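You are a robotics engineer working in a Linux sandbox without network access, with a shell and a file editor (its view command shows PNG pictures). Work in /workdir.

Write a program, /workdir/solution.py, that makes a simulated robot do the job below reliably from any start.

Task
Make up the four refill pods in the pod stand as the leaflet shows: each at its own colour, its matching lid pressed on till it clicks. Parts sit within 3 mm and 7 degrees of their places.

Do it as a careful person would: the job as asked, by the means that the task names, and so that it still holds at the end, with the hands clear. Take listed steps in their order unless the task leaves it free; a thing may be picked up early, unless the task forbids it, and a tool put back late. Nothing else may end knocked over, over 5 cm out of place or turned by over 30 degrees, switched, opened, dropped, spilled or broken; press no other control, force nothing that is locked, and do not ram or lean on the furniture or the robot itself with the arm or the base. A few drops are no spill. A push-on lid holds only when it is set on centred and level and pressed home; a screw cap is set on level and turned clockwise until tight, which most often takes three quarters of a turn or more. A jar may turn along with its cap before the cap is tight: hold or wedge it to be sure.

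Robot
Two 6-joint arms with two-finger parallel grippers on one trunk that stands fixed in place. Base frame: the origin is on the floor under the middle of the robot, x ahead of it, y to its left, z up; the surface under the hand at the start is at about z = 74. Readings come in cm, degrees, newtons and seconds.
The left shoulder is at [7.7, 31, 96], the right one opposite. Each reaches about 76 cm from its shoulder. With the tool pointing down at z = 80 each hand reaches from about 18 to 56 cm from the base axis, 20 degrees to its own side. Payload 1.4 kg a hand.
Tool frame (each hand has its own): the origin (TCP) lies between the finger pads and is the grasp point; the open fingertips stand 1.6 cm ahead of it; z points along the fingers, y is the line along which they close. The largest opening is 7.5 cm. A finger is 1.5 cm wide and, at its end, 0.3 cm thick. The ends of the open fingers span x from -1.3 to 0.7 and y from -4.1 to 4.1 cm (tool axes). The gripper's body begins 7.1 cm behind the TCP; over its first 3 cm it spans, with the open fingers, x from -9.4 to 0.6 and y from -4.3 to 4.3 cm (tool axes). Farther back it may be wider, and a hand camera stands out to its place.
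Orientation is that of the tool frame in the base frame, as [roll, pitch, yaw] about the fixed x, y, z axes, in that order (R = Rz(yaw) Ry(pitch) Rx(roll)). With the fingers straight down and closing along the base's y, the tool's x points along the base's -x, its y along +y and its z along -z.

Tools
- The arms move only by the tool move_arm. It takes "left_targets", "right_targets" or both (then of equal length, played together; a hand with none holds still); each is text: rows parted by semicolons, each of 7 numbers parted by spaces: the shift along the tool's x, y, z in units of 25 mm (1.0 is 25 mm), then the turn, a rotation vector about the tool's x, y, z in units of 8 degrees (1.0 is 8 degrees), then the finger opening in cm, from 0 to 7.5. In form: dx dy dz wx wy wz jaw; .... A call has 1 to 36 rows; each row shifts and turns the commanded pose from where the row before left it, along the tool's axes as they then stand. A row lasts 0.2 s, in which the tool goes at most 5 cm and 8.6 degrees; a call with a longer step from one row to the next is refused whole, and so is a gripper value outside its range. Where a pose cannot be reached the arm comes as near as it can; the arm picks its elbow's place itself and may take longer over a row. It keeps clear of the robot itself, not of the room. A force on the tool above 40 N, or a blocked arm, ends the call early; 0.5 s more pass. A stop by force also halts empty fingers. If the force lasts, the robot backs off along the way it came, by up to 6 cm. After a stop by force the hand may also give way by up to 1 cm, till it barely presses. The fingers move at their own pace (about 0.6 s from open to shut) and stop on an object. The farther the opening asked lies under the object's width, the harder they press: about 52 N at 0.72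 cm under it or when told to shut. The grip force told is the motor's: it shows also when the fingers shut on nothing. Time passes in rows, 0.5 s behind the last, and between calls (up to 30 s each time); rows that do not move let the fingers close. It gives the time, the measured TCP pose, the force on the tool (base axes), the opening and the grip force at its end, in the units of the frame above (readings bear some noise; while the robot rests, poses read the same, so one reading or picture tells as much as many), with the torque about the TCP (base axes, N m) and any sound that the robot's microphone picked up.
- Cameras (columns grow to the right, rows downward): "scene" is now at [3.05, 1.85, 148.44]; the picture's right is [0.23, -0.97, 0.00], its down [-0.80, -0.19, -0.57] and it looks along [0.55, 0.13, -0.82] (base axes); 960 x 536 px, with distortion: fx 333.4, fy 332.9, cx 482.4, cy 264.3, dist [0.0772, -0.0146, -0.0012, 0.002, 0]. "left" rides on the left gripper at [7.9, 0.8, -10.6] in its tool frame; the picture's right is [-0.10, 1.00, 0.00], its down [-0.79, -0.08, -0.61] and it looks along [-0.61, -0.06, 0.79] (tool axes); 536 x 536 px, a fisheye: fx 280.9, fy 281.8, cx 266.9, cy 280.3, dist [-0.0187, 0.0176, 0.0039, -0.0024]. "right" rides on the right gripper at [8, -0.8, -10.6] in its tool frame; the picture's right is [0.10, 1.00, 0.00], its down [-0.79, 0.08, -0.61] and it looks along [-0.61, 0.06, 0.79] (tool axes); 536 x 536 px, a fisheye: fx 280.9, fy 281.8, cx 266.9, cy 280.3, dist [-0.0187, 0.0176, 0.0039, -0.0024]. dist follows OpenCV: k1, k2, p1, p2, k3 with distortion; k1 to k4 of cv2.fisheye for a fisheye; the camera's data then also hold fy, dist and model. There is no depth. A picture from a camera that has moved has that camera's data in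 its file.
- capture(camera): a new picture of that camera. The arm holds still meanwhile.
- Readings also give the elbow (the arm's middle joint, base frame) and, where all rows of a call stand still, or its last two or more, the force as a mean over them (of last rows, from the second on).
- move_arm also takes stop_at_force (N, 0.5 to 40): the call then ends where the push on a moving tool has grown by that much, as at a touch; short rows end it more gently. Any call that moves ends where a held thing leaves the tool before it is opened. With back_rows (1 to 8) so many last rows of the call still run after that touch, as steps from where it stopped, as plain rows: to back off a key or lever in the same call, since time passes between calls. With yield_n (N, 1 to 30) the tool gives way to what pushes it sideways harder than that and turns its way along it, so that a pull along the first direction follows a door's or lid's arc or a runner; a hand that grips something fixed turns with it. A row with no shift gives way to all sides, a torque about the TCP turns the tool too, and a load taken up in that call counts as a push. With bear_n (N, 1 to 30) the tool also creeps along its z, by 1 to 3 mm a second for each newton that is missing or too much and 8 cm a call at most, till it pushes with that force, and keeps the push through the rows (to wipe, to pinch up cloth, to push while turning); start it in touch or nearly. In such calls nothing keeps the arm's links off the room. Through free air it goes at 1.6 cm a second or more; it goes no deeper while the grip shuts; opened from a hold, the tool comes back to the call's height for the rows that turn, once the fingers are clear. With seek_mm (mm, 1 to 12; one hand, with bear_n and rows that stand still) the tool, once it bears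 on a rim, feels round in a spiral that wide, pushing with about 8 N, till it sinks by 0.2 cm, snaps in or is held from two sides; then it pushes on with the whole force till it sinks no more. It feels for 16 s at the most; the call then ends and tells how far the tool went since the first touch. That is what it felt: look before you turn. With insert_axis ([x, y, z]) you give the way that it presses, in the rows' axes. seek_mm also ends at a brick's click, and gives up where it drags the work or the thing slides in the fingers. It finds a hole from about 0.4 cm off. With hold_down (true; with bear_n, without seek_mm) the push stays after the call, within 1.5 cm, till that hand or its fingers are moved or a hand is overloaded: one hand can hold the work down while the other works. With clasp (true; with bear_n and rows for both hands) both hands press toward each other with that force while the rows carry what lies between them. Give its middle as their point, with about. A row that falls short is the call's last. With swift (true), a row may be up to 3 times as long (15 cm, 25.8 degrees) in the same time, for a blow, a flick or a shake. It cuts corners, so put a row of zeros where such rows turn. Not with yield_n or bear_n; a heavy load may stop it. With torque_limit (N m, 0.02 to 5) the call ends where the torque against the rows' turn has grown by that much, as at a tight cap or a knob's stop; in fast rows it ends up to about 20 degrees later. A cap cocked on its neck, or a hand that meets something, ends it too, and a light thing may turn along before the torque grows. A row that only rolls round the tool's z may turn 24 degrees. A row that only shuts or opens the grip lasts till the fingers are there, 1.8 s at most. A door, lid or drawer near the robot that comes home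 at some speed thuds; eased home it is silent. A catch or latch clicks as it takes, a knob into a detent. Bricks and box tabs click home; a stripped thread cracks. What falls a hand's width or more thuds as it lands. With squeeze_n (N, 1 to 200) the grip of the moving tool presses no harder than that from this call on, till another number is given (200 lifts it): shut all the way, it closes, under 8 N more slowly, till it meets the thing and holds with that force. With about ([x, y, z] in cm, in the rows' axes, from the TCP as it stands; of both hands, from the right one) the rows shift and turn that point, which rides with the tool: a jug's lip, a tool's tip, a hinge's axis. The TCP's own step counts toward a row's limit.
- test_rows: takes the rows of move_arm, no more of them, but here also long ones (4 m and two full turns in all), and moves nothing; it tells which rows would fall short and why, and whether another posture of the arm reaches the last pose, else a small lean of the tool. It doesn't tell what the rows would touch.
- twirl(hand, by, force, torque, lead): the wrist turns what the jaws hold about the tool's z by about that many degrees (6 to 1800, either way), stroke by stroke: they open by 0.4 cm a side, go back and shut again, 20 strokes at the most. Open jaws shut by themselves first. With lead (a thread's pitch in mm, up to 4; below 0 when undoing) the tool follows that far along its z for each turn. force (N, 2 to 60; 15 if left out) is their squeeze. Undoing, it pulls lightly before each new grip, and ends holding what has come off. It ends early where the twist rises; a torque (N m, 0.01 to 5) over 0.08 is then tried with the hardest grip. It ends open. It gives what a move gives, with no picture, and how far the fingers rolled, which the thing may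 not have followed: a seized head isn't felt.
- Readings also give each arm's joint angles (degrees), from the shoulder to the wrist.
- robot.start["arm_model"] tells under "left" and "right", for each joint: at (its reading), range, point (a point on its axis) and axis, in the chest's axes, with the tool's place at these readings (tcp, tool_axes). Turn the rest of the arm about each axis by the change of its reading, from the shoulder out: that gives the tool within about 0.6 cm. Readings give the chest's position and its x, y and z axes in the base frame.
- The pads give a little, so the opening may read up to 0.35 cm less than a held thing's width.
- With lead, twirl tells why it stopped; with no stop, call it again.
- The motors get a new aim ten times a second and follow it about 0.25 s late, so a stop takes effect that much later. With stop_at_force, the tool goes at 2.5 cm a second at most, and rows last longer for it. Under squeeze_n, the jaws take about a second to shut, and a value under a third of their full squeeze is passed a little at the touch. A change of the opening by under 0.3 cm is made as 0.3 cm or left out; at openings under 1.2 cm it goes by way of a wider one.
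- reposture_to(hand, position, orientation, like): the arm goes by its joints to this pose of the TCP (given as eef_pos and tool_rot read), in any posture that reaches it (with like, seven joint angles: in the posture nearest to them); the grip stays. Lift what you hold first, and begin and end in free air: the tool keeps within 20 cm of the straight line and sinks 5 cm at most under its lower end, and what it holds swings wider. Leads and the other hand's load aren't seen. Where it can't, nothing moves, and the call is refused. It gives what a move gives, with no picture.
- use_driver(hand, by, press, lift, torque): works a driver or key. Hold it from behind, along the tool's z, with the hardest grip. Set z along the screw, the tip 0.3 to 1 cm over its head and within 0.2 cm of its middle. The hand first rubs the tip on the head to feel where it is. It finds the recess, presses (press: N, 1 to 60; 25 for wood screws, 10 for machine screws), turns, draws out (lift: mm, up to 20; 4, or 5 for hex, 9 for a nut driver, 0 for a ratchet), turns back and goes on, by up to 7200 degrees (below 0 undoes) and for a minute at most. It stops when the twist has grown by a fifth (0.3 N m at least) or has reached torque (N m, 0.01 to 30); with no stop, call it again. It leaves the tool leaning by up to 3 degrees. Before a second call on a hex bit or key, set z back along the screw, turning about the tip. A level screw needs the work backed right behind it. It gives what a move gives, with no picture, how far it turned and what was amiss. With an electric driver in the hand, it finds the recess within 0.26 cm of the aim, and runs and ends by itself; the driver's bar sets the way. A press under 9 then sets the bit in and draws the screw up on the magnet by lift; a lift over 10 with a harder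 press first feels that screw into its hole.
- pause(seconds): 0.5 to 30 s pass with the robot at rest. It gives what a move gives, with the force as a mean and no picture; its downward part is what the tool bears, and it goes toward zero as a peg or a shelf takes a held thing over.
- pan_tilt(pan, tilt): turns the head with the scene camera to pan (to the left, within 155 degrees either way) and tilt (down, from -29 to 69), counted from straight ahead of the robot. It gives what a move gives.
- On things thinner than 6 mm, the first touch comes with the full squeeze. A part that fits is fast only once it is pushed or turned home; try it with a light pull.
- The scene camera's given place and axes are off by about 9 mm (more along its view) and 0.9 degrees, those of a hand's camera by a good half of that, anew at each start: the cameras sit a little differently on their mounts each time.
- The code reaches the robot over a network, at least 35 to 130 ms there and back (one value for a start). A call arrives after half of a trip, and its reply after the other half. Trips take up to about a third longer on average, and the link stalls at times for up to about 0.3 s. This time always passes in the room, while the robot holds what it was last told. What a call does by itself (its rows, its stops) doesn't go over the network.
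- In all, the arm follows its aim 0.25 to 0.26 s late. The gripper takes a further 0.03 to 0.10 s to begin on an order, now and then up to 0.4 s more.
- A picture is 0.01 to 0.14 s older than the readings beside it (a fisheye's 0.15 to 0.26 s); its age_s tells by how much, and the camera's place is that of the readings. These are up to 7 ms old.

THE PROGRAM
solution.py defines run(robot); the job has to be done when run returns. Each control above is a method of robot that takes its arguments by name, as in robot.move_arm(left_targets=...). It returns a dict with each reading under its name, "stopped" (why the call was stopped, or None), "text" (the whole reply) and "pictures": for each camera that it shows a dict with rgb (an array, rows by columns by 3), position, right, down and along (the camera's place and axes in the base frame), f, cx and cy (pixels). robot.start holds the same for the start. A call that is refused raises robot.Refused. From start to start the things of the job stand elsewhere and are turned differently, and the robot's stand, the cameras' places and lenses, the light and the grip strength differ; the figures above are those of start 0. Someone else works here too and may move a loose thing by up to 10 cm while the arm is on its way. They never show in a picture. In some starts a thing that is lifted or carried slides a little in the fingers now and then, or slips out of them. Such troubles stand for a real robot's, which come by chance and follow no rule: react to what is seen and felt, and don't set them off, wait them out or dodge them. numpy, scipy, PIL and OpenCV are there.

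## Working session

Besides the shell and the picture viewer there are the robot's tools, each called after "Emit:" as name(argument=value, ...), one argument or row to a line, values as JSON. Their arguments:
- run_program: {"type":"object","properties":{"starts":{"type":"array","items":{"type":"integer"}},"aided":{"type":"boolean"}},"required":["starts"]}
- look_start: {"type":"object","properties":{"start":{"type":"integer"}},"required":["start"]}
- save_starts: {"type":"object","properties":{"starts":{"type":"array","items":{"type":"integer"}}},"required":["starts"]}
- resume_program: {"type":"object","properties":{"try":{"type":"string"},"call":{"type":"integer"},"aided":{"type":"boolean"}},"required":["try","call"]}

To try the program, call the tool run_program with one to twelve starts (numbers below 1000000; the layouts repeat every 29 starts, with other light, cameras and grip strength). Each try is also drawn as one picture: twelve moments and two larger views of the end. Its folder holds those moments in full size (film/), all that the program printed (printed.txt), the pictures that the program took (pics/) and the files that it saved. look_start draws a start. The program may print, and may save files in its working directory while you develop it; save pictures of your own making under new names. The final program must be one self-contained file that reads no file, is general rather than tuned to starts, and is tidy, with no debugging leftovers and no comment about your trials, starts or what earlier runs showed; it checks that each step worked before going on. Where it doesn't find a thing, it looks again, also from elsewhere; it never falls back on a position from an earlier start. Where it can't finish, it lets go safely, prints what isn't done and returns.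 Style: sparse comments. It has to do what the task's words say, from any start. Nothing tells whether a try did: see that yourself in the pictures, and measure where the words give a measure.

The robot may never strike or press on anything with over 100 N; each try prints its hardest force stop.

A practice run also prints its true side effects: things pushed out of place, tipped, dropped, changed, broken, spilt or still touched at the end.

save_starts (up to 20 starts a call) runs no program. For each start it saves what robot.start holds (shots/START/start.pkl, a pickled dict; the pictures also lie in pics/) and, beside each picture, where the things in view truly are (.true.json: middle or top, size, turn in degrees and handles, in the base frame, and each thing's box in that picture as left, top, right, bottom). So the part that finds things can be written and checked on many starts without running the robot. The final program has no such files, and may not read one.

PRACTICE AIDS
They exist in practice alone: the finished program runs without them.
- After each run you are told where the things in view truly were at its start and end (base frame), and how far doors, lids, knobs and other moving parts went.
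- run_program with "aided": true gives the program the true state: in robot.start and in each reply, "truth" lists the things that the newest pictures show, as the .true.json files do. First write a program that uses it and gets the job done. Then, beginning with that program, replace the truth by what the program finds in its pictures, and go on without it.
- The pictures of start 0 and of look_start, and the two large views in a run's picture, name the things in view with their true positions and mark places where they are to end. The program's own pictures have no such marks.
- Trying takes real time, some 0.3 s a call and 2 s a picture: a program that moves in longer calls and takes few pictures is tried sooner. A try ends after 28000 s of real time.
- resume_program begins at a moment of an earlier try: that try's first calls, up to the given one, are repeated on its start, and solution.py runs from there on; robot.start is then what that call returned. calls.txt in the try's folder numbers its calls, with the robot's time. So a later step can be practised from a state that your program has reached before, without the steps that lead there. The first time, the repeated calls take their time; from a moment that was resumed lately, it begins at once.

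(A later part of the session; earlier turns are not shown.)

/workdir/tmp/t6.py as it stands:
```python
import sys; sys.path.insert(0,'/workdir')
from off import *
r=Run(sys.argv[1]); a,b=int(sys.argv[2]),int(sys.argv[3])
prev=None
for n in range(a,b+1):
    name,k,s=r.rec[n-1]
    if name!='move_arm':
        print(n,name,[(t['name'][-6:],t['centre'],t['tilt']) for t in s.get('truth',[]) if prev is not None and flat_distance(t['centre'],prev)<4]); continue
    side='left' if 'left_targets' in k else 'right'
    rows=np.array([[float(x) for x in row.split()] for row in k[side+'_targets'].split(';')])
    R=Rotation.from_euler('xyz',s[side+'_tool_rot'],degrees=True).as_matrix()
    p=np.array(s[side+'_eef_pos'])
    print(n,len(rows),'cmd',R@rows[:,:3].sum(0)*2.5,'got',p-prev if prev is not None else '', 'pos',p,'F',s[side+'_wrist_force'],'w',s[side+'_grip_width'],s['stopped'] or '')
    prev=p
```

Emit:
run_program(
  starts=[2,5,6,8,9,11,12,14,15,17,18,19],
  aided=true,
)

```text
start 2: the program ran to its end; ended at 571 s after 314 calls; force stops 0; side effects: none; picture: runs/011_start2/film.png
truly, at the start (base frame, cm): pod stand middle [42.2, 15.7, 75.8], turned 98.0 degrees; pod cup middle [51.4, 40.0, 76.1], turned -2.0 degrees; coffee basket middle [42.9, 55.2, 76.3], turned -14.0 degrees; spreader disc middle [44.2, -6.8, 75.0], turned 174.0 degrees; pod cup middle [44.6, 63.0, 76.1], turned -2.0 degrees; coffee basket middle [43.8, 40.3, 76.3], turned -2.0 degrees; spreader disc middle [43.8, -22.2, 75.0], turned 3.0 degrees; pod cup middle [44.1, 47.9, 76.1], turned -2.0 degrees; coffee basket middle [52.2, 62.8, 76.3], turned -2.0 degrees; spreader disc middle [51.0, -14.2, 75.0], turned 3.0 degrees; pod cup middle [51.9, 55.2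, 76.1], turned -2.0 degrees; coffee basket middle [51.7, 47.6, 76.3], turned -2.0 degrees; spreader disc middle [51.8, -29.4, 75.0], turned 3.0 degrees; pod lid middle [44.2, -29.8, 75.6], turned 3.0 degrees; pod lid middle [50.6, -6.6, 75.6], turned 3.0 degrees; pod lid middle [43.4, -14.6, 75.6], turned 3.0 degrees
truly, at the end (base frame, cm): pod stand middle [42.2, 15.7, 75.8], turned 98.0 degrees; pod cup middle [43.9, 4.1, 77.7], turned -49.0 degrees; pod cup middle [42.8, 11.8, 77.7], turned -60.0 degrees; pod cup middle [41.6, 19.5, 77.7], turned -42.0 degrees; pod cup middle [40.5, 27.4, 77.7], turned -36.0 degrees; coffee basket middle [50.3, 51.6, 76.1], turned 14.0 degrees; spreader disc middle [51.8, -29.4, 75.0], turned 3.0 degrees; pod lid middle [43.9, 4.1, 80.0], turned 45.0 degrees; pod lid middle [42.8, 11.8, 80.0], turned 24.0 degrees; pod lid middle [41.6, 19.5, 80.0], turned 63.0 degrees; pod lid middle [51.4, -21.8, 75.6], turned 3.0 degrees; pod lid tray middle [47.4, -18.2, 74.6], turned -87.0 degrees; pod tray middle [48.0, 51.5, 74.6], turned -92.0 degrees
yellow pod: the basket slipped out of the hand
blue pod: no basket is to be seen
blue pod: no basket is to be seen
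closed: ['green', 'red', 'yellow']

start 5: the program ran to its end; ended at 631 s after 374 calls; force stops 0; side effects: none; picture: runs/011_start5/film.png
truly, at the start (base frame, cm): pod stand middle [45.4, 17.4, 75.8], turned 137.0 degrees; pod cup middle [50.1, 37.3, 76.1], turned 1.0 degrees; coffee basket middle [42.3, 52.4, 76.3], turned 1.0 degrees; spreader disc middle [43.5, -7.1, 75.0], turned 0.0 degrees; pod cup middle [42.2, 60.0, 76.1], turned 1.0 degrees; coffee basket middle [42.5, 37.2, 76.3], turned 1.0 degrees; spreader disc middle [43.5, -22.3, 75.0], turned 0.0 degrees; pod cup middle [42.4, 44.8, 76.1], turned 1.0 degrees; coffee basket middle [49.8, 60.1, 76.3], turned 1.0 degrees; spreader disc middle [51.1, -14.7, 75.0], turned 0.0 degrees; pod cup middle [49.9, 52.5, 76.1], turned 1.0 degrees; coffee basket middle [50.0, 44.9, 76.3], turned 1.0 degrees; spreader disc middle [51.1, -29.9, 75.0], turned 0.0 degrees; pod lid middle [43.5, -29.9, 75.6], turned 0.0 degrees; pod lid middle [51.1, -7.1, 75.6], turned 0.0 degrees; pod lid middle [43.5, -14.7, 75.6], turned 0.0 degrees
truly, at the end (base frame, cm): pod stand middle [45.4, 17.4, 75.8], turned 137.0 degrees; pod cup middle [54.0, 9.5, 77.7], turned -33.0 degrees; pod cup middle [48.3, 14.8, 77.7], turned -58.0 degrees; pod cup middle [42.6, 20.1, 77.7], turned -36.0 degrees; pod cup middle [36.8, 25.3, 77.7], turned -34.0 degrees; pod lid middle [54.0, 9.5, 80.0], turned 73.0 degrees; pod lid middle [48.3, 14.8, 80.0], turned 51.0 degrees; pod lid middle [42.6, 20.1, 80.0], turned 56.0 degrees; pod lid middle [36.8, 25.3, 80.0], turned 80.0 degrees; pod tray middle [46.2, 48.6, 74.6], turned -89.0 degrees; pod lid tray middle [47.3, -18.5, 74.6], turned -90.0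 degrees
closed: ['blue', 'green', 'red', 'yellow']

start 6: the program ran to its end; ended at 957 s after 492 calls; force stops 0; side effects: none; picture: runs/011_start6/film.png
truly, at the start (base frame, cm): pod stand middle [41.6, 22.3, 75.8], turned 11.0 degrees; pod cup middle [51.4, 44.5, 76.1], turned 2.0 degrees; coffee basket middle [43.2, 59.3, 76.3], turned 2.0 degrees; spreader disc middle [43.6, 3.1, 74.6], turned 152.0 degrees; pod cup middle [42.9, 66.9, 76.1], turned 2.0 degrees; coffee basket middle [43.8, 44.1, 76.3], turned 2.0 degrees; spreader disc middle [43.6, -18.6, 75.0], turned 1.0 degrees; pod cup middle [43.5, 51.7, 76.1], turned 2.0 degrees; coffee basket middle [50.5, 67.2, 76.3], turned 2.0 degrees; spreader disc middle [51.0, -10.9, 75.0], turned 1.0 degrees; pod cup middle [50.8, 59.6, 76.1], turned 2.0 degrees; coffee basket middle [50.4, 50.9, 76.3], turned -80.0 degrees; spreader disc middle [51.4, -26.1, 75.0], turned 1.0 degrees; pod lid middle [43.8, -26.2, 75.6], turned 1.0 degrees; pod lid middle [50.9, -3.3, 75.6], turned 1.0 degrees; pod lid middle [43.4, -11.0, 75.6], turned 1.0 degrees
truly, at the end (base frame, cm): pod stand middle [41.6, 22.3, 75.8], turned 11.0 degrees; pod cup middle [30.1, 20.1, 77.7], turned -36.0 degrees; pod cup middle [37.8, 21.6, 77.7], turned -58.0 degrees; pod cup middle [45.4, 23.0, 77.7], turned -35.0 degrees; pod cup middle [53.2, 24.4, 77.7], turned -36.0 degrees; pod lid middle [30.1, 20.1, 80.0], turned 56.0 degrees; pod lid middle [38.4, 21.4, 80.2], turned 61.0 degrees; pod lid middle [45.4, 23.0, 80.0], turned 61.0 degrees; pod lid middle [53.2, 24.4, 80.0], turned 79.0 degrees; pod tray middle [47.1, 55.7, 74.6], turned -88.0 degrees; pod lid tray middle [47.3, -14.7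, 74.6], turned -89.0 degrees
blue pod: a disc has left its place
blue pod: a disc has left its place
yellow pod: the disc could not be lined up
yellow pod: the lid does not sit right
yellow pod: no lid is to be seen
yellow pod: no lid is to be seen
red pod: the red lid could not be lined up
closed: ['blue', 'green', 'red']

start 8: the program ran to its end; ended at 595 s after 354 calls; force stops 0; side effects: none; picture: runs/011_start8/film.png
truly, at the start (base frame, cm): pod stand middle [48.8, 9.9, 75.8], turned 53.0 degrees; pod cup middle [55.9, 33.0, 76.1], turned 6.0 degrees; coffee basket middle [46.8, 47.3, 76.3], turned 6.0 degrees; spreader disc middle [48.5, -12.1, 75.0], turned 0.0 degrees; pod cup middle [46.0, 54.9, 76.1], turned 6.0 degrees; coffee basket middle [48.4, 32.2, 76.3], turned 6.0 degrees; spreader disc middle [48.5, -27.3, 75.0], turned 0.0 degrees; pod cup middle [47.6, 39.8, 76.1], turned 6.0 degrees; coffee basket middle [53.5, 55.7, 76.3], turned 6.0 degrees; spreader disc middle [56.1, -19.7, 75.0], turned 0.0 degrees; pod cup middle [54.3, 48.1, 76.1], turned 6.0 degrees; coffee basket middle [53.5, 40.0, 76.3], turned -1.0 degrees; spreader disc middle [56.1, -34.9, 75.0], turned 0.0 degrees; pod lid middle [48.5, -34.9, 75.6], turned 0.0 degrees; pod lid middle [56.1, -12.1, 75.6], turned 0.0 degrees; pod lid middle [48.5, -19.7, 75.6], turned 0.0 degrees
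truly, at the end (base frame, cm): pod stand middle [48.8, 9.9, 75.8], turned 53.0 degrees; pod cup middle [41.8, 0.6, 77.7], turned -38.0 degrees; coffee basket middle [46.5, 6.8, 78.2], turned -46.0 degrees; pod cup middle [46.5, 6.8, 77.7], turned -55.0 degrees; coffee basket middle [41.8, 0.6, 78.2], turned -38.0 degrees; spreader disc middle [41.9, 0.6, 80.1], turned 36.0 degrees; pod cup middle [51.2, 13.0, 77.7], turned -27.0 degrees; pod cup middle [55.8, 19.2, 77.7], turned -26.0 degrees; spreader disc middle [46.6, 6.7, 80.1], turned 44.0 degrees; pod lid middle [41.8, 0.6, 80.0], turned 47.0 degrees; pod lid middle [46.5, 6.8, 80.0], turned 22.0 degrees; pod lid middle [51.2, 13.0, 80.0], turned 62.0 degrees; pod lid middle [55.8, 19.2, 80.0], turned 86.0 degrees; pod tray middle [50.9, 43.9, 74.6], turned -84.0 degrees; pod lid tray middle [52.3, -23.5, 74.6], turned -90.0 degrees
blue pod: the disc slipped out of the hand
closed: ['blue', 'green', 'red', 'yellow']

start 9: the program ran to its end; ended at 607 s after 358 calls; force stops 0; side effects: none; picture: runs/011_start9/film.png
truly, at the start (base frame, cm): pod stand middle [41.9, 13.8, 75.8], turned -19.0 degrees; pod cup middle [54.2, 40.4, 76.1], turned 1.0 degrees; coffee basket middle [46.3, 55.4, 76.3], turned 1.0 degrees; spreader disc middle [45.9, -7.4, 75.0], turned -5.0 degrees; pod cup middle [46.2, 63.0, 76.1], turned 1.0 degrees; coffee basket middle [46.6, 40.2, 76.3], turned 1.0 degrees; spreader disc middle [44.5, -22.6, 75.0], turned -5.0 degrees; pod cup middle [46.4, 47.8, 76.1], turned 1.0 degrees; coffee basket middle [53.8, 63.2, 76.3], turned 1.0 degrees; spreader disc middle [52.8, -15.7, 75.0], turned -5.0 degrees; pod cup middle [53.9, 55.6, 76.1], turned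 1.0 degrees; coffee basket middle [53.6, 49.1, 76.3], turned 84.0 degrees; spreader disc middle [51.4, -30.8, 75.0], turned -5.0 degrees; pod lid middle [43.9, -30.1, 75.6], turned -5.0 degrees; pod lid middle [53.5, -8.1, 75.6], turned -5.0 degrees; pod lid middle [45.7, -13.2, 75.6], turned 83.0 degrees
truly, at the end (base frame, cm): pod stand middle [41.9, 13.8, 75.8], turned -19.0 degrees; pod cup middle [30.9, 17.6, 77.7], turned -38.0 degrees; coffee basket middle [38.3, 15.1, 78.2], turned -59.0 degrees; pod cup middle [38.3, 15.1, 77.7], turned -63.0 degrees; coffee basket middle [30.8, 17.7, 78.2], turned -38.0 degrees; spreader disc middle [38.3, 15.2, 80.1], turned 57.0 degrees; pod cup middle [45.7, 12.5, 77.7], turned -42.0 degrees; pod cup middle [53.1, 10.1, 77.7], turned -54.0 degrees; spreader disc middle [30.8, 17.6, 80.1], turned 56.0 degrees; pod lid middle [30.9, 17.6, 80.0], turned 57.0 degrees; pod lid middle [38.3, 15.1, 80.0], turned 24.0 degrees; pod lid middle [45.7, 12.5, 80.0], turned 136.0 degrees; pod lid middle [53.1, 10.1, 80.0], turned 63.0 degrees; pod lid tray middle [48.7, -19.1, 74.6], turned -95.0 degrees; pod tray middle [50.2, 51.7, 74.6], turned -89.0 degrees
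blue pod: a cup has left its place
red pod: the disc did not go in
closed: ['blue', 'green', 'red', 'yellow']

start 11: the program ran to its end; ended at 703 s after 385 calls; force stops 0; side effects: none; picture: runs/011_start11/film.png
truly, at the start (base frame, cm): pod stand middle [43.0, 20.0, 75.8], turned 170.0 degrees; pod cup middle [53.9, 42.3, 76.1], turned -2.0 degrees; coffee basket middle [46.9, 57.8, 76.3], turned -2.0 degrees; spreader disc middle [41.7, -2.4, 75.0], turned -175.0 degrees; pod cup middle [47.2, 65.4, 76.1], turned -2.0 degrees; coffee basket middle [46.3, 42.6, 76.3], turned -2.0 degrees; spreader disc middle [43.5, -17.3, 75.0], turned 0.0 degrees; pod cup middle [46.6, 50.2, 76.1], turned -2.0 degrees; coffee basket middle [54.8, 65.1, 76.3], turned -2.0 degrees; spreader disc middle [49.8, -10.7, 75.0], turned 59.0 degrees; pod cup middle [54.5, 57.5, 76.1], turned -2.0 degrees; coffee basket middle [54.2, 49.9, 76.3], turned -2.0 degrees; spreader disc middle [51.1, -24.9, 75.0], turned 0.0 degrees; pod lid middle [43.5, -24.9, 75.6], turned 0.0 degrees; pod lid middle [51.1, -2.1, 75.6], turned 0.0 degrees; pod lid middle [43.5, -9.7, 75.6], turned 0.0 degrees
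truly, at the end (base frame, cm): pod stand middle [43.0, 20.0, 75.8], turned 170.0 degrees; pod cup middle [54.5, 18.0, 77.7], turned -31.0 degrees; pod cup middle [46.9, 19.3, 77.7], turned -56.0 degrees; pod cup middle [39.2, 20.7, 77.7], turned -44.0 degrees; pod cup middle [31.5, 22.0, 77.7], turned -49.0 degrees; pod lid middle [54.5, 18.0, 80.0], turned 77.0 degrees; pod lid middle [46.9, 19.3, 80.0], turned 20.0 degrees; pod lid middle [39.2, 20.7, 80.0], turned 60.0 degrees; pod lid middle [31.5, 22.0, 80.0], turned 67.0 degrees; pod lid tray middle [47.3, -13.5, 74.6], turned -90.0 degrees; pod tray middle [50.6, 53.9, 74.6], turned -92.0 degrees
yellow pod: the yellow lid could not be lined up
yellow pod: the yellow lid did not go in
closed: ['blue', 'green', 'red', 'yellow']

start 12: the program ran to its end; ended at 651 s after 391 calls; force stops 0; side effects: none; picture: runs/011_start12/film.png
truly, at the start (base frame, cm): pod stand middle [47.9, 13.8, 75.8], turned -56.0 degrees; pod cup middle [52.1, 36.8, 76.1], turned 5.0 degrees; coffee basket middle [43.1, 51.2, 76.3], turned 5.0 degrees; spreader disc middle [43.5, -7.1, 75.0], turned 0.0 degrees; pod cup middle [42.4, 58.8, 76.1], turned 5.0 degrees; coffee basket middle [44.6, 36.1, 76.3], turned 5.0 degrees; spreader disc middle [43.5, -22.3, 75.0], turned 0.0 degrees; pod cup middle [43.8, 43.6, 76.1], turned 5.0 degrees; coffee basket middle [49.9, 59.5, 76.3], turned 5.0 degrees; spreader disc middle [51.1, -14.7, 75.0], turned 0.0 degrees; pod cup middle [50.7, 51.9, 76.1], turned 5.0 degrees; coffee basket middle [51.4, 44.4, 76.3], turned 5.0 degrees; spreader disc middle [51.1, -29.9, 75.0], turned 0.0 degrees; pod lid middle [43.5, -29.9, 75.6], turned 0.0 degrees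; pod lid middle [50.7, -8.5, 75.6], turned -107.0 degrees; pod lid middle [43.5, -14.7, 75.6], turned 0.0 degrees
truly, at the end (base frame, cm): pod stand middle [47.9, 13.8, 75.8], turned -56.0 degrees; pod cup middle [41.4, 23.5, 77.7], turned -13.0 degrees; pod cup middle [45.8, 17.1, 77.7], turned -52.0 degrees; pod cup middle [50.2, 10.6, 77.7], turned -36.0 degrees; pod cup middle [54.5, 4.1, 77.7], turned -50.0 degrees; pod lid middle [41.4, 23.5, 80.0], turned 85.0 degrees; pod lid middle [45.8, 17.1, 80.0], turned -54.0 degrees; pod lid middle [50.2, 10.6, 80.0], turned 50.0 degrees; pod lid middle [54.5, 4.1, 80.0], turned 59.0 degrees; pod tray middle [47.2, 47.8, 74.6], turned -85.0 degrees; pod lid tray middle [47.3, -18.5, 74.6], turned -90.0 degrees
closed: ['blue', 'green', 'red', 'yellow']

start 14: the program ran to its end; ended at 702 s after 460 calls; force stops 0; side effects: none; picture: runs/011_start14/film.png
truly, at the start (base frame, cm): pod stand middle [48.5, 19.3, 75.8], turned 61.0 degrees; pod cup middle [50.2, 42.9, 76.1], turned -5.0 degrees; coffee basket middle [44.0, 58.8, 76.3], turned -5.0 degrees; spreader disc middle [43.5, -2.1, 75.0], turned 0.0 degrees; pod cup middle [44.7, 66.3, 76.1], turned -5.0 degrees; coffee basket middle [42.6, 43.6, 76.3], turned -5.0 degrees; spreader disc middle [43.5, -17.3, 75.0], turned 0.0 degrees; pod cup middle [43.3, 51.2, 76.1], turned -5.0 degrees; coffee basket middle [52.3, 65.6, 76.3], turned -5.0 degrees; spreader disc middle [51.1, -9.7, 75.0], turned 0.0 degrees; pod cup middle [51.6, 58.1, 76.1], turned -5.0 degrees; coffee basket middle [52.1, 51.0, 76.3], turned 20.0 degrees; spreader disc middle [51.1, -24.9, 75.0], turned 0.0 degrees; pod lid middle [43.5,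 -24.9, 75.6], turned 0.0 degrees; pod lid middle [52.0, -3.0, 75.6], turned 106.0 degrees; pod lid middle [43.5, -9.7, 75.6], turned 0.0 degrees
truly, at the end (base frame, cm): pod stand middle [48.5, 19.3, 75.8], turned 61.0 degrees; pod cup middle [43.0, 9.1, 77.7], turned -51.0 degrees; pod cup middle [46.6, 15.9, 77.7], turned -68.0 degrees; coffee basket middle [43.0, 9.1, 78.2], turned -56.0 degrees; pod cup middle [50.4, 22.7, 77.7], turned -44.0 degrees; pod cup middle [54.1, 29.6, 77.7], turned -37.0 degrees; spreader disc middle [42.9, 9.0, 80.1], turned 40.0 degrees; pod lid middle [42.9, 9.1, 80.1], turned 39.0 degrees; pod lid middle [46.6, 15.9, 80.0], turned 157.0 degrees; pod lid middle [50.4, 22.7, 80.0], turned 38.0 degrees; pod lid middle [54.1, 29.6, 80.0], turned 82.0 degrees; pod tray middle [47.4, 54.6, 74.6], turned -95.0 degrees; pod lid tray middle [47.3, -13.5, 74.6], turned -90.0 degrees
red pod: the lid did not click
red pod: the lid did not click
red pod: the lid did not click
red pod: the lid did not click
red pod: the lid did not click
red pod: the lid did not click
closed: ['blue', 'green', 'yellow']

start 15: the program ran to its end; ended at 627 s after 366 calls; force stops 0; side effects: none; picture: runs/011_start15/film.png
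truly, at the start (base frame, cm): pod stand middle [45.8, 19.0, 75.8], turned -41.0 degrees; pod cup middle [54.8, 42.1, 76.1], turned 5.0 degrees; coffee basket middle [46.0, 56.6, 76.3], turned 5.0 degrees; spreader disc middle [43.6, -3.9, 75.0], turned -167.0 degrees; pod cup middle [45.4, 64.2, 76.1], turned 5.0 degrees; coffee basket middle [47.2, 41.5, 76.3], turned 5.0 degrees; spreader disc middle [43.5, -17.3, 75.0], turned 0.0 degrees; pod cup middle [46.6, 49.1, 76.1], turned 5.0 degrees; coffee basket middle [53.0, 64.8, 76.3], turned 5.0 degrees; spreader disc middle [51.1, -9.7, 75.0], turned 0.0 degrees; pod cup middle [52.1, 58.0, 76.1], turned -168.0 degrees; coffee basket middle [54.2, 49.7, 76.3], turned 5.0 degrees; spreader disc middle [51.1, -24.9, 75.0], turned 0.0 degrees; pod lid middle [43.5, -24.9, 75.6], turned 0.0 degrees; pod lid middle [51.1, -2.1, 75.6], turned 0.0 degrees; pod lid middle [43.5, -9.7, 75.6], turned 0.0 degrees
truly, at the end (base frame, cm): pod stand middle [45.8, 19.0, 75.8], turned -41.0 degrees; pod cup middle [37.0, 26.7, 77.7], turned -14.0 degrees; pod cup middle [42.9, 21.6, 77.7], turned -50.0 degrees; pod cup middle [48.8, 16.5, 77.7], turned -39.0 degrees; pod cup middle [54.6, 11.3, 77.7], turned 141.0 degrees; pod lid middle [37.0, 26.7, 80.0], turned 79.0 degrees; pod lid middle [42.9, 21.6, 80.0], turned 21.0 degrees; pod lid middle [48.8, 16.5, 80.0], turned 27.0 degrees; pod lid middle [54.6, 11.3, 80.0], turned 59.0 degrees; pod lid tray middle [47.3, -13.5, 74.6], turned -90.0 degrees; pod tray middle [50.1, 53.2, 74.6], turned -85.0 degrees
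green pod: a disc has left its place
red pod: a disc has left its place
yellow pod: a lid has left its place
closed: ['blue', 'green', 'red', 'yellow']

start 17: the program ran to its end; ended at 645 s after 386 calls; force stops 0; side effects: none; picture: runs/011_start17/film.png
truly, at the start (base frame, cm): pod stand middle [45.6, 17.2, 75.8], turned 146.0 degrees; pod cup middle [54.0, 40.6, 76.1], turned 8.0 degrees; coffee basket middle [46.2, 52.8, 76.3], turned 20.0 degrees; spreader disc middle [39.2, -0.1, 74.6], turned 48.0 degrees; pod cup middle [43.4, 62.1, 76.1], turned 8.0 degrees; coffee basket middle [46.5, 39.6, 76.3], turned 8.0 degrees; spreader disc middle [43.5, -22.3, 75.0], turned 0.0 degrees; pod cup middle [44.2, 45.9, 76.1], turned 89.0 degrees; coffee basket middle [50.9, 63.2, 76.3], turned 8.0 degrees; spreader disc middle [51.1, -14.7, 75.0], turned 0.0 degrees; pod cup middle [51.9, 55.7, 76.1], turned 8.0 degrees; coffee basket middle [53.0, 48.1, 76.3], turned 8.0 degrees; spreader disc middle [51.1, -29.9, 75.0], turned 0.0 degrees; pod lid middle [43.5, -29.9, 75.6], turned 0.0 degrees; pod lid middle [51.1, -7.1, 75.6], turned 0.0 degrees; pod lid middle [43.5, -14.7, 75.6], turned 0.0 degrees
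truly, at the end (base frame, cm): pod stand middle [45.6, 17.2, 75.8], turned 146.0 degrees; pod cup middle [55.3, 10.6, 77.7], turned -27.0 degrees; pod cup middle [48.9, 15.0, 77.7], turned -51.0 degrees; pod cup middle [42.4, 19.3, 77.7], turned 36.0 degrees; pod cup middle [35.9, 23.6, 77.7], turned -32.0 degrees; pod lid middle [55.3, 10.6, 80.0], turned 76.0 degrees; pod lid middle [48.9, 15.0, 80.0], turned 51.0 degrees; pod lid middle [42.4, 19.3, 80.0], turned 58.0 degrees; pod lid middle [35.9, 23.6, 80.0], turned 71.0 degrees; pod lid tray middle [47.3, -18.5, 74.6], turned -90.0 degrees; pod tray middle [48.7, 51.4, 74.6], turned -82.0 degrees
closed: ['blue', 'green', 'red', 'yellow']

start 18: the program ran to its end; ended at 636 s after 369 calls; force stops 0; side effects: none; picture: runs/011_start18/film.png
truly, at the start (base frame, cm): pod stand middle [43.6, 17.1, 75.8], turned 168.0 degrees; pod cup middle [55.6, 39.2, 76.1], turned 3.0 degrees; coffee basket middle [47.2, 54.0, 76.3], turned 3.0 degrees; spreader disc middle [48.6, -8.2, 75.0], turned -44.0 degrees; pod cup middle [46.8, 61.6, 76.1], turned 3.0 degrees; coffee basket middle [48.0, 38.9, 76.3], turned 3.0 degrees; spreader disc middle [46.7, -22.6, 75.0], turned -1.0 degrees; pod cup middle [47.6, 46.4, 76.1], turned 3.0 degrees; coffee basket middle [54.4, 62.0, 76.3], turned 3.0 degrees; spreader disc middle [54.5, -15.2, 75.0], turned -1.0 degrees; pod cup middle [54.8, 54.4, 76.1], turned 3.0 degrees; coffee basket middle [55.2, 46.8, 76.3], turned 3.0 degrees; spreader disc middle [54.1, -30.3, 75.0], turned -1.0 degrees; pod lid middle [46.5, -30.2, 75.6], turned -1.0 degrees; pod lid middle [54.7, -7.6, 75.6], turned -1.0 degrees; pod lid middle [47.6, -16.3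, 75.6], turned 173.0 degrees
truly, at the end (base frame, cm): pod stand middle [43.6, 17.1, 75.8], turned 168.0 degrees; pod cup middle [55.1, 14.7, 77.7], turned -25.0 degrees; pod cup middle [47.5, 16.3, 77.7], turned -54.0 degrees; pod cup middle [39.9, 18.0, 77.7], turned -38.0 degrees; pod cup middle [32.2, 19.6, 77.7], turned -46.0 degrees; pod lid middle [55.1, 14.7, 80.0], turned 82.0 degrees; pod lid middle [47.5, 16.3, 80.0], turned 53.0 degrees; pod lid middle [39.9, 18.0, 80.0], turned -132.0 degrees; pod lid middle [32.2, 19.6, 80.0], turned 71.0 degrees; pod tray middle [51.2, 50.4, 74.6], turned -87.0 degrees; pod lid tray middle [50.6, -18.9, 74.6], turned -91.0 degrees
green pod: a basket has left its place
closed: ['blue', 'green', 'red', 'yellow']

start 19: the program ran to its end; ended at 658 s after 382 calls; force stops 0; side effects: none; picture: runs/011_start19/film.png
truly, at the start (base frame, cm): pod stand middle [44.7, 21.5, 75.8], turned -10.0 degrees; pod cup middle [47.8, 40.5, 76.1], turned -12.0 degrees; coffee basket middle [43.6, 56.9, 76.3], turned -12.0 degrees; spreader disc middle [43.5, -7.1, 75.0], turned 0.0 degrees; pod cup middle [45.2, 64.4, 76.1], turned -12.0 degrees; coffee basket middle [40.4, 42.1, 76.3], turned -12.0 degrees; spreader disc middle [43.5, -22.3, 75.0], turned 0.0 degrees; pod cup middle [42.0, 49.5, 76.1], turned -12.0 degrees; coffee basket middle [52.6, 62.8, 76.3], turned -12.0 degrees; spreader disc middle [50.3, -13.9, 75.0], turned 59.0 degrees; pod cup middle [51.0, 55.3, 76.1], turned -12.0 degrees; coffee basket middle [50.2, 48.8, 76.3], turned 78.0 degrees; spreader disc middle [51.1, -29.9, 75.0], turned 0.0 degrees; pod lid middle [43.5, -29.9, 75.6], turned 0.0 degrees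; pod lid middle [51.1, -7.1, 75.6], turned 0.0 degrees; pod lid middle [43.5, -14.7, 75.6], turned 0.0 degrees
truly, at the end (base frame, cm): pod stand middle [44.7, 21.5, 75.8], turned -10.0 degrees; pod cup middle [33.2, 23.6, 77.7], turned -38.0 degrees; pod cup middle [40.9, 22.2, 77.7], turned -65.0 degrees; pod cup middle [48.6, 20.9, 77.7], turned -51.0 degrees; pod cup middle [56.3, 19.4, 77.7], turned -52.0 degrees; pod lid middle [33.2, 23.6, 80.0], turned 83.0 degrees; pod lid middle [40.9, 22.2, 80.0], turned 56.0 degrees; pod lid middle [48.6, 20.9, 80.0], turned 61.0 degrees; pod lid middle [56.3, 19.4, 80.0], turned 77.0 degrees; pod lid tray middle [47.3, -18.5, 74.6], turned -90.0 degrees; pod tray middle [46.5, 52.4, 74.6], turned -102.0 degrees
closed: ['blue', 'green', 'red', 'yellow']
```

```bash
cd /workdir; for r in 2 8; do echo == $r; grep -B8 -A5 "slipped" runs/011_start$r/debug.txt | cut -c1-260; done; echo == 14; grep -m2 -B24 "did not click" runs/011_start14/debug.txt | cut -c1-200
```

```text
== 2
#76 pod basket [44.02  3.97 76.37] lean [-0.83  0.59] m 1.0 85 moved [-0.    0.03  0.04] TRUE [44.0, 4.2] [76.3, 80.1] tilt 0

#76 PLAN left basket [51.57 48.09 74.33] -> yellow tilt 8.0 swing 0.0 t None
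#78 parts left moved [-0.04  0.02 -0.06] [-0.29 -0.04 -0.03] | basket 43.7 40.8 74.36 m1.00; basket 43.0 55.4 74.59 m0.98; basket 51.4 47.9 74.43 m0.90
#79 settle [-0.1  -0.19 -0.08] F [1.  1.3 0.4] w 5.22
#80 settle [-0.04 -0.02  0.07] F [ 0.3 -1.1  0.7] w 5.22
#81 grip 3.67 13.6
   #82 ['stopped in row 6 (left hand): the held thing left the tool; the commanded pose is now the measured one']
#83 TROUBLE the basket slipped out of the hand
#85 parts left moved [ 0.04 -0.   -0.1 ] [-0.26 -0.08  0.01] | basket 43.3 55.6 74.63 m1.00; basket 44.0 40.8 74.52 m0.90

#85 PLAN left basket [43.3  55.57 74.63] -> yellow tilt 8.0 swing 0.0 t None
#87 parts left moved [-0.    0.01 -0.05] [-0.05  0.02 -0.  ] | basket 42.7 55.6 74.57 m0.76
#88 settle [ 0.02 -0.03 -0.03] F [ 0.3 -0.2  0.7] w 5.09
== 8

#147 PLAN left disc [28.  0. 74.] -> blue tilt 12.0 swing 0.0 t 232.5
#150 parts left moved [ 0.03 -0.04 -0.06] [ 0.02 -0.02  0.01] | disc 28.2 -0.9 74.07 m0.99
#152 parts left moved [ 0.02 -0.04 -0.04] [ 0.   -0.02  0.02] | disc 28.1 -1.0 74.08 m0.99
#153 settle [-0.05  0.19  0.05] F [0.3 0.  0.3] w 2.47
#154 settle [-0.05  0.04 -0.01] F [0.5 1.  0.5] w 2.47
#155 grip 1.1 9.0
   #156 ['stopped in row 8 (left hand): the held thing left the tool; the commanded pose is now the measured one']
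#157 TROUBLE the disc slipped out of the hand
#159 parts left moved [-0.    0.   -0.01] [ 0.02  0.   -0.01] | disc 32.9 2.5 74.02 m1.00

#159 PLAN left disc [32.87  2.53 74.02] -> blue tilt 12.0 swing 0.0 t None
#161 parts left moved [-0.01  0.01  0.02] [ 0.01 -0.04 -0.  ] | disc 32.8 2.5 73.96 m0.98
#162 settle [ 0.07 -0.11  0.22] F [ 0.1 -0.3  0.6] w 2.7
== 14
#336 pod red cup [42.76  8.77 76.03] lean [-0.01 -0.03] m 0.28 18 moved [ 0.04 -0.03  0.  ] TRUE [42.9, 9.0] [76.0, 79.5] tilt 0
#336 pod basket [42.91  8.88 76.33] lean [-0.01 -0.03] m 0.79 19 moved [0.01 0.12 0.01] TRUE [43.0, 9.0] [76.3, 80.1] tilt 0
#338 settle [-0.03 -0.04 -0.13] F [ 2.2  2.6 -0.6] w 5.02
#339 settle [-0.05 -0.03  0.16] F [ 0.6  0.3 -0.5] w 5.02
#340 settle [-0.03  0.07  0.23] F [ 0.1 -0.1  0.6] w 5.02
#343 stand [48.59 19.26 74.  ] 61.25 m 0.88 243 moved [-0.04 -0.08 -0.05] [-0.09 -0.5   0.1 ]
#343 pod red lid [42.76  8.75 79.22] lean [-0.35 -0.5 ] m 0.89 83 moved [-0.2  -0.33  0.34] TRUE [42.9, 9.0] [78.9, 81.3] tilt 0
   #349 ['heard: snap']
#349 settle [0.06 0.07 0.2 ] F [-0.3 -1.4 -1.3] w 0.0
#350 settle [-0.02 -0.04  0.05] F [-2.4 -2.6  1.6] w 0.0
#351 settle [-0.08 -0.14 -0.07] F [0. 1. 9.] w 0.0
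#352 settle [-0.01 -0.22 -0.15] F [-3.1 -2.  12.2] w 0.0
#353 settle [-0.05 -0.18 -0.26] F [-0.2 -0.5 17.6] w 0.0
#354 settle [-0.06 -0.19 -0.31] F [-1.6 -0.2 19.5] w 0.0
#355 settle [-0.07 -0.16 -0.41] F [-2.6 -2.6 23.6] w 0.0
#356 settle [-0.09 -0.16 -0.46] F [-3.6 -3.4 24.7] w 0.0
#357 settle [-0.09 -0.26 -0.58] F [-3.3 -2.5 26.9] w 0.0
#358 settle [-0.19 -0.26 -0.68] F [-3.6 -2.  28.1] w 0.0
#359 settle [-0.23 -0.26 -0.8 ] F [-4.5 -4.2 29.3] w 0.0
#360 settle [-0.24 -0.3  -0.96] F [-4.3 -3.  29.6] w 0.0
#361 settle [-0.28 -0.37 -1.22] F [-4.7 -5.4 28.2] w 0.0
#362 settle [-0.32 -0.35 -1.28] F [-3.4 -4.5 31.4] w 0.0
#363 settle [-0.34 -0.35 -1.31] F [-3.1 -3.7 34.3] w 0.0
   #364 ["right hand out of reach, approached as far as the arm can: row 5 (row 5: the arm can't take that pose from this posture; short by 0.7 cm and 0.0 degrees)"]
#364 TROUBLE the lid did not click
#367 settle [0.09 0.07 0.1 ] F [-1.5 -2.   0.3] w 0.0
#368 settle [ 0.01 -0.13 -0.02] F [1.3 1.2 7.3] w 0.0
#369 settle [ 0.01 -0.13 -0.11] F [ 1.2  0.4 10.5] w 0.0
#370 settle [-0.   -0.12 -0.19] F [-3.  -3.3 11.6] w 0.0
#371 settle [-0.06 -0.12 -0.27] F [ 0.7 -1.2 19. ] w 0.0
#372 settle [ 0.   -0.18 -0.39] F [-1.5 -1.6 23. ] w 0.0
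#373 settle [ 0.   -0.2  -0.42] F [-2.7 -1.4 22.2] w 0.0
#374 settle [-0.04 -0.2  -0.47] F [-3.3 -1.5 24.9] w 0.0
#375 settle [-0.06 -0.17 -0.51] F [-3.9 -3.9 26.2] w 0.0
#376 settle [-0.13 -0.26 -0.63] F [-3.4 -2.  27.2] w 0.0
#377 settle [-0.18 -0.23 -0.66] F [-2.6 -3.1 28.5] w 0.0
#378 settle [-0.23 -0.29 -0.88] F [-5.2 -4.9 27.9] w 0.0
#379 settle [-0.31 -0.31 -1.12] F [-2.6 -3.9 29.5] w 0.0
#380 settle [-0.32 -0.36 -1.25] F [-3.7 -2.8 29.8] w 0.0
#381 settle [-0.36 -0.33 -1.28] F [-3.8 -3.9 32.9] w 0.0
#382 TROUBLE the lid did not click
```

```bash
cd /workdir; echo == 6; grep  -B22 -A2 "TROUBLE the \(disc could\|lid does\|red lid could\)" runs/011_start6/debug.txt | cut -c1-180
```

```text
== 6
#179 settle [ 0.1   0.15 -0.13] F [ 0.4 -0.1  1.4] w 2.57
#180 settle [0.07 0.02 0.  ] F [ 0.3 -0.7  2. ] w 2.57
#181 grip 1.08 16.8
#183 held disc [31.89 -0.   78.85] lean [0.21 0.08] m 0.62 40 moved [0.02 0.05 0.04] TRUE [31.8, 0.3] [78.7, 80.0] tilt 0
#183 held disc [31.83 -0.08 78.91] lean [2.59 3.98] m 0.71 42 moved [-0.01  0.01  0.1 ] TRUE [31.8, 0.3] [78.7, 80.0] tilt 0
#185 settle [-0.09 -0.07  0.03] F [-1.1 -1.3  4.1] w 1.08

#187 PLAN left disc [32.  0. 74.] -> yellow tilt 8.0 swing 0.0 t 315.0
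#190 parts left moved [-0.01 -0.01 -0.02] [ 0.01 -0.01  0.01] | disc 31.4 -0.1 74.06 m0.99
#191 settle [ 0.06 -0.18 -0.2 ] F [0.  0.4 0.5] w 2.57
#192 settle [ 0.02  0.02 -0.04] F [ 0.1 -0.2  1. ] w 2.57
#193 grip 1.08 19.8
#195 stand [41.34 22.18 74.  ] 12.07 m 0.52 201 moved [-0.01  0.    0.03] [ 0.08 -0.2  -0.01]
#197 stand [41.31 22.28 74.  ] 12.23 m 0.75 351 moved [-0.01 -0.01  0.02] [ 0.05  0.05 -0.02]
#199 stand [41.27 22.21 73.99] 12.1 m 0.52 186 moved [-0.    0.    0.08] [ 0.08 -0.17  0.  ]
#201 stand [41.29 22.32 74.  ] 12.26 m 0.76 363 moved [ 0. -0.  0.] [ 0.05  0.04 -0.  ]
#203 stand [41.34 22.13 73.99] 11.95 m 0.5 181 moved [-0.01  0.02  0.05] [ 0.09 -0.15  0.03]
#205 stand [41.29 22.3  74.  ] 12.22 m 0.78 355 moved [ 0.  0. -0.] [0.04 0.06 0.  ]
#207 stand [41.33 22.12 73.99] 11.99 m 0.54 211 moved [-0.    0.01  0.05] [-0.07 -0.26  0.02]
#209 stand [41.3  22.28 74.  ] 12.3 m 0.78 351 moved [ 0.   -0.   -0.03] [ 0.01  0.12 -0.  ]
#211 stand [41.33 22.12 74.  ] 11.98 m 0.49 187 moved [-0.    0.01  0.02] [ 0.13 -0.17  0.03]
#213 stand [41.3  22.29 74.  ] 12.24 m 0.78 347 moved [-0.    0.    0.04] [0.04 0.04 0.  ]
#213 TROUBLE the disc could not be lined up
#215 stand [41.25 22.16 73.99] 12.05 m 0.55 206 moved [0.   0.01 0.06] [-0.03 -0.31  0.02]
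#215 held disc [37.25 21.37 81.52] lean [-0.48  0.27] m 0.95 41 moved [-0.04  0.02  0.01] TRUE [37.7, 21.6] [81.4, 82.6] tilt 0
--
#332 settle [0.1  0.13 0.14] F [0.9 0.4 0.6] w 6.29
#333 settle [-0.04  0.02 -0.08] F [-0.5 -0.2 -0.7] w 6.29
#334 grip 4.87 10.3
#336 held yellow lid [28.11  8.22 79.08] lean [ 0.23 -0.65] m 0.88 77 moved [ 0.1   0.15 -0.13] TRUE [28.1, 8.6] [78.9, 81.3] tilt 0
#338 settle [-0.07 -0.    0.07] F [ 0.7 -0.3  7.1] w 4.87

#340 PLAN left yellow lid [28.  8. 74.] -> yellow tilt 8.0 swing 0.0 t 596.7
#343 parts left moved [-0.   -0.02 -0.08] [0.17 0.14 0.  ] | yellow lid 27.5 8.1 74.25 m0.98
#344 settle [-0.16 -0.06 -0.19] F [ 0.2 -0.7  0.8] w 6.42
#345 settle [-0.05  0.04 -0.04] F [-0.1  0.9  0.2] w 6.42
#346 grip 4.84 11.5
#348 stand [41.37 22.11 73.99] 12.05 m 0.55 176 moved [-0.   -0.    0.06] [-0.27 -0.41 -0.  ]
#350 stand [41.39 22.22 74.01] 12.07 m 0.71 253 moved [ 0.   -0.01 -0.08] [-0.18 -0.27 -0.01]
#352 stand [41.36 22.1  74.  ] 12.0 m 0.57 179 moved [0.   0.01 0.05] [-0.29 -0.39  0.01]
#352 held yellow lid [37.45 21.1  82.  ] lean [-0.8   0.33] m 0.97 79 moved [ 0.04  0.   -0.08] TRUE [38.1, 21.2] [81.7, 84.1] tilt 0
#352 pod yellow cup [37.44 21.37 76.03] lean [ 0.02 -0.02] m 0.6 20 moved [-0.07  0.04 -0.  ] TRUE [37.9, 21.6] [76.0, 79.5] tilt 0
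#352 pod basket [37.59 21.39 76.32] lean [ 0.02 -0.03] m 0.44 25 moved [0.12 0.06 0.01] TRUE [37.9, 21.5] [76.3, 80.1] tilt 0
#354 settle [-0.   -0.02 -0.02] F [-1.9 -0.1  0. ] w 5.02
#355 settle [0.11 0.04 0.17] F [-0.3  0.8  1. ] w 5.02
#356 settle [0.29 0.06 0.26] F [ 0.8 -0.8 10.9] w 5.02
#359 stand [41.44 22.23 74.  ] 12.12 m 0.49 258 moved [-0.   -0.01  0.01] [-0.14 -0.44 -0.01]
#361 stand [41.39 22.22 74.  ] 11.99 m 0.54 287 moved [0.01 0.   0.04] [-0.01 -0.04  0.  ]
#362 TROUBLE the lid does not sit right
#364 parts left moved [-0. -0.  0.] [ 0. -0. -0.] | 
#367 parts right moved [-0.02 -0.   -0.04] [ 0.07  0.01 -0.03] | red lid 43.7 -26.5 74.46 m0.86
--
#428 PLAN left red lid [36.  8. 74.] -> red tilt 8.0 swing 0.0 t 781.7
#431 parts left moved [-0.   -0.01 -0.04] [0.08 0.1  0.  ] | red lid 35.5 8.4 74.16 m0.84
#432 settle [ 0.12 -0.   -0.18] F [-0.5 -0.5  1.3] w 6.6
#434 settle [-0.11  0.03 -0.06] F [-0.6  1.4  0.9] w 6.6
#435 grip 4.87 10.4
#437 stand [41.53 22.14 73.99] 12.02 m 0.41 75 moved [-0.01 -0.    0.1 ] [-0.05 -0.06 -0.  ]
#439 stand [41.39 22.22 74.  ] 12.13 m 0.42 266 moved [-0.   -0.01  0.03] [-0.18 -0.4  -0.01]
#441 stand [41.23 22.07 73.99] 12.12 m 0.54 423 moved [0.   0.01 0.1 ] [-0.23 -0.45 -0.01]
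#443 stand [41.46 22.13 74.01] 11.55 m 0.5 253 moved [ 0.01 -0.   -0.11] [-0.11 -0.11  0.01]
#445 stand [40.79 22.14 74.  ] 12.14 m 0.96 101 moved [ 0.11 -0.01  0.02] [ 0.06 -0.14 -0.08]
#447 stand [40.93 21.95 74.  ] 11.63 m 0.48 62 moved [-0.01  0.01  0.05] [-0.04  0.11  0.03]
#449 stand [40.85 22.25 74.01] 12.07 m 0.45 256 moved [ 0.   -0.01 -0.08] [0.22 0.25 0.  ]
#451 stand [40.9  22.05 74.01] 12.01 m 0.58 423 moved [ 0.   -0.   -0.09] [-0.27  0.    0.  ]
#453 stand [41.41 22.2  74.  ] 11.96 m 0.47 67 moved [-0.03 -0.01  0.04] [ 0.08  0.   -0.  ]
#455 stand [40.9  22.17 74.  ] 12.12 m 0.5 255 moved [ 0.   -0.01 -0.04] [ 0.05  0.33 -0.01]
#457 stand [40.92 22.01 74.01] 12.16 m 0.57 424 moved [ 0.   -0.   -0.08] [-0.25 -0.1   0.01]
#459 stand [41.41 22.21 73.99] 11.98 m 0.45 59 moved [-0.03 -0.01  0.09] [ 0.06 -0.03  0.  ]
#461 stand [41.43 22.17 74.  ] 11.96 m 0.49 254 moved [ 0.01  0.   -0.01] [-0.11 -0.38  0.  ]
#463 stand [41.2  22.05 73.99] 12.04 m 0.56 425 moved [-0.    0.01  0.12] [-0.23 -0.24 -0.01]
#465 stand [40.9  22.06 73.99] 11.95 m 0.37 66 moved [ 0.02 -0.01  0.05] [-0.1   0.23 -0.  ]
#467 stand [41.44 22.25 74.  ] 12.07 m 0.51 262 moved [-0.01 -0.01 -0.03] [-0.12 -0.43 -0.  ]
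#469 stand [41.22 22.1  73.99] 12.12 m 0.56 430 moved [-0.01  0.    0.1 ] [-0.27 -0.29 -0.  ]
#469 TROUBLE the red lid could not be lined up
#471 stand [41.39 22.23 73.99] 12.08 m 0.46 61 moved [-0.01 -0.01  0.09] [ 0.04  0.02 -0.  ]
#473 stand [41.43 22.23 74.  ] 12.03 m 0.47 257 moved [ 0.01  0.   -0.01] [-0.12 -0.44  0.  ]
```

```bash
cd /workdir; python3 - <<'E'
import cv2,numpy as np
ims=[cv2.imread(f'runs/011_start{r}/v{n:03d}.jpg')[:700,100:1000] for r,n in ((6,195),(6,352),(6,439),(6,445))]
cv2.imwrite('tmp/a.png',np.vstack([np.hstack(ims[:2]),np.hstack(ims[2:])]))
E
python3 tmp/t6.py 011_start14 343 351
```

```text
343 capture []
344 2 cmd [0. 0. 0.] got  pos [41.86  8.39 85.38] F [1.0, -0.3, -1.3] w 0.0 
345 4 cmd [ 1.11  1.1  -1.69] got [ 1.32  1.47 -1.37] pos [43.18  9.86 84.01] F [-1.2, -1.9, 0.5] w 0.0 
346 2 cmd [-0.14 -0.27 -0.1 ] got [-0.29 -0.52 -0.45] pos [42.89  9.34 83.56] F [1.3, 2.2, -0.2] w 0.0 
347 2 cmd [0.04 0.12 0.05] got [0.16 0.32 0.35] pos [43.05  9.66 83.91] F [-1.5, -1.8, -0.2] w 0.0 
348 2 cmd [-0.04 -0.11 -0.09] got [-0.13 -0.26 -0.41] pos [42.92  9.4  83.5 ] F [2.5, 2.7, 0.2] w 0.0 
349 2 cmd [0.03 0.08 0.15] got [0.11 0.18 0.43] pos [43.03  9.58 83.93] F [-0.3, -1.4, -1.3] w 0.0 
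350 5 cmd [-0.   -0.01 -0.9 ] got [-0.07 -0.1  -0.56] pos [42.96  9.48 83.37] F [-2.4, -2.6, 1.6] w 0.0 
351 3 cmd [-0.  -0.  -0.4] got [-0.05 -0.1  -0.12] pos [42.91  9.38 83.25] F [0.0, 1.0, 9.0] w 0.0 
```

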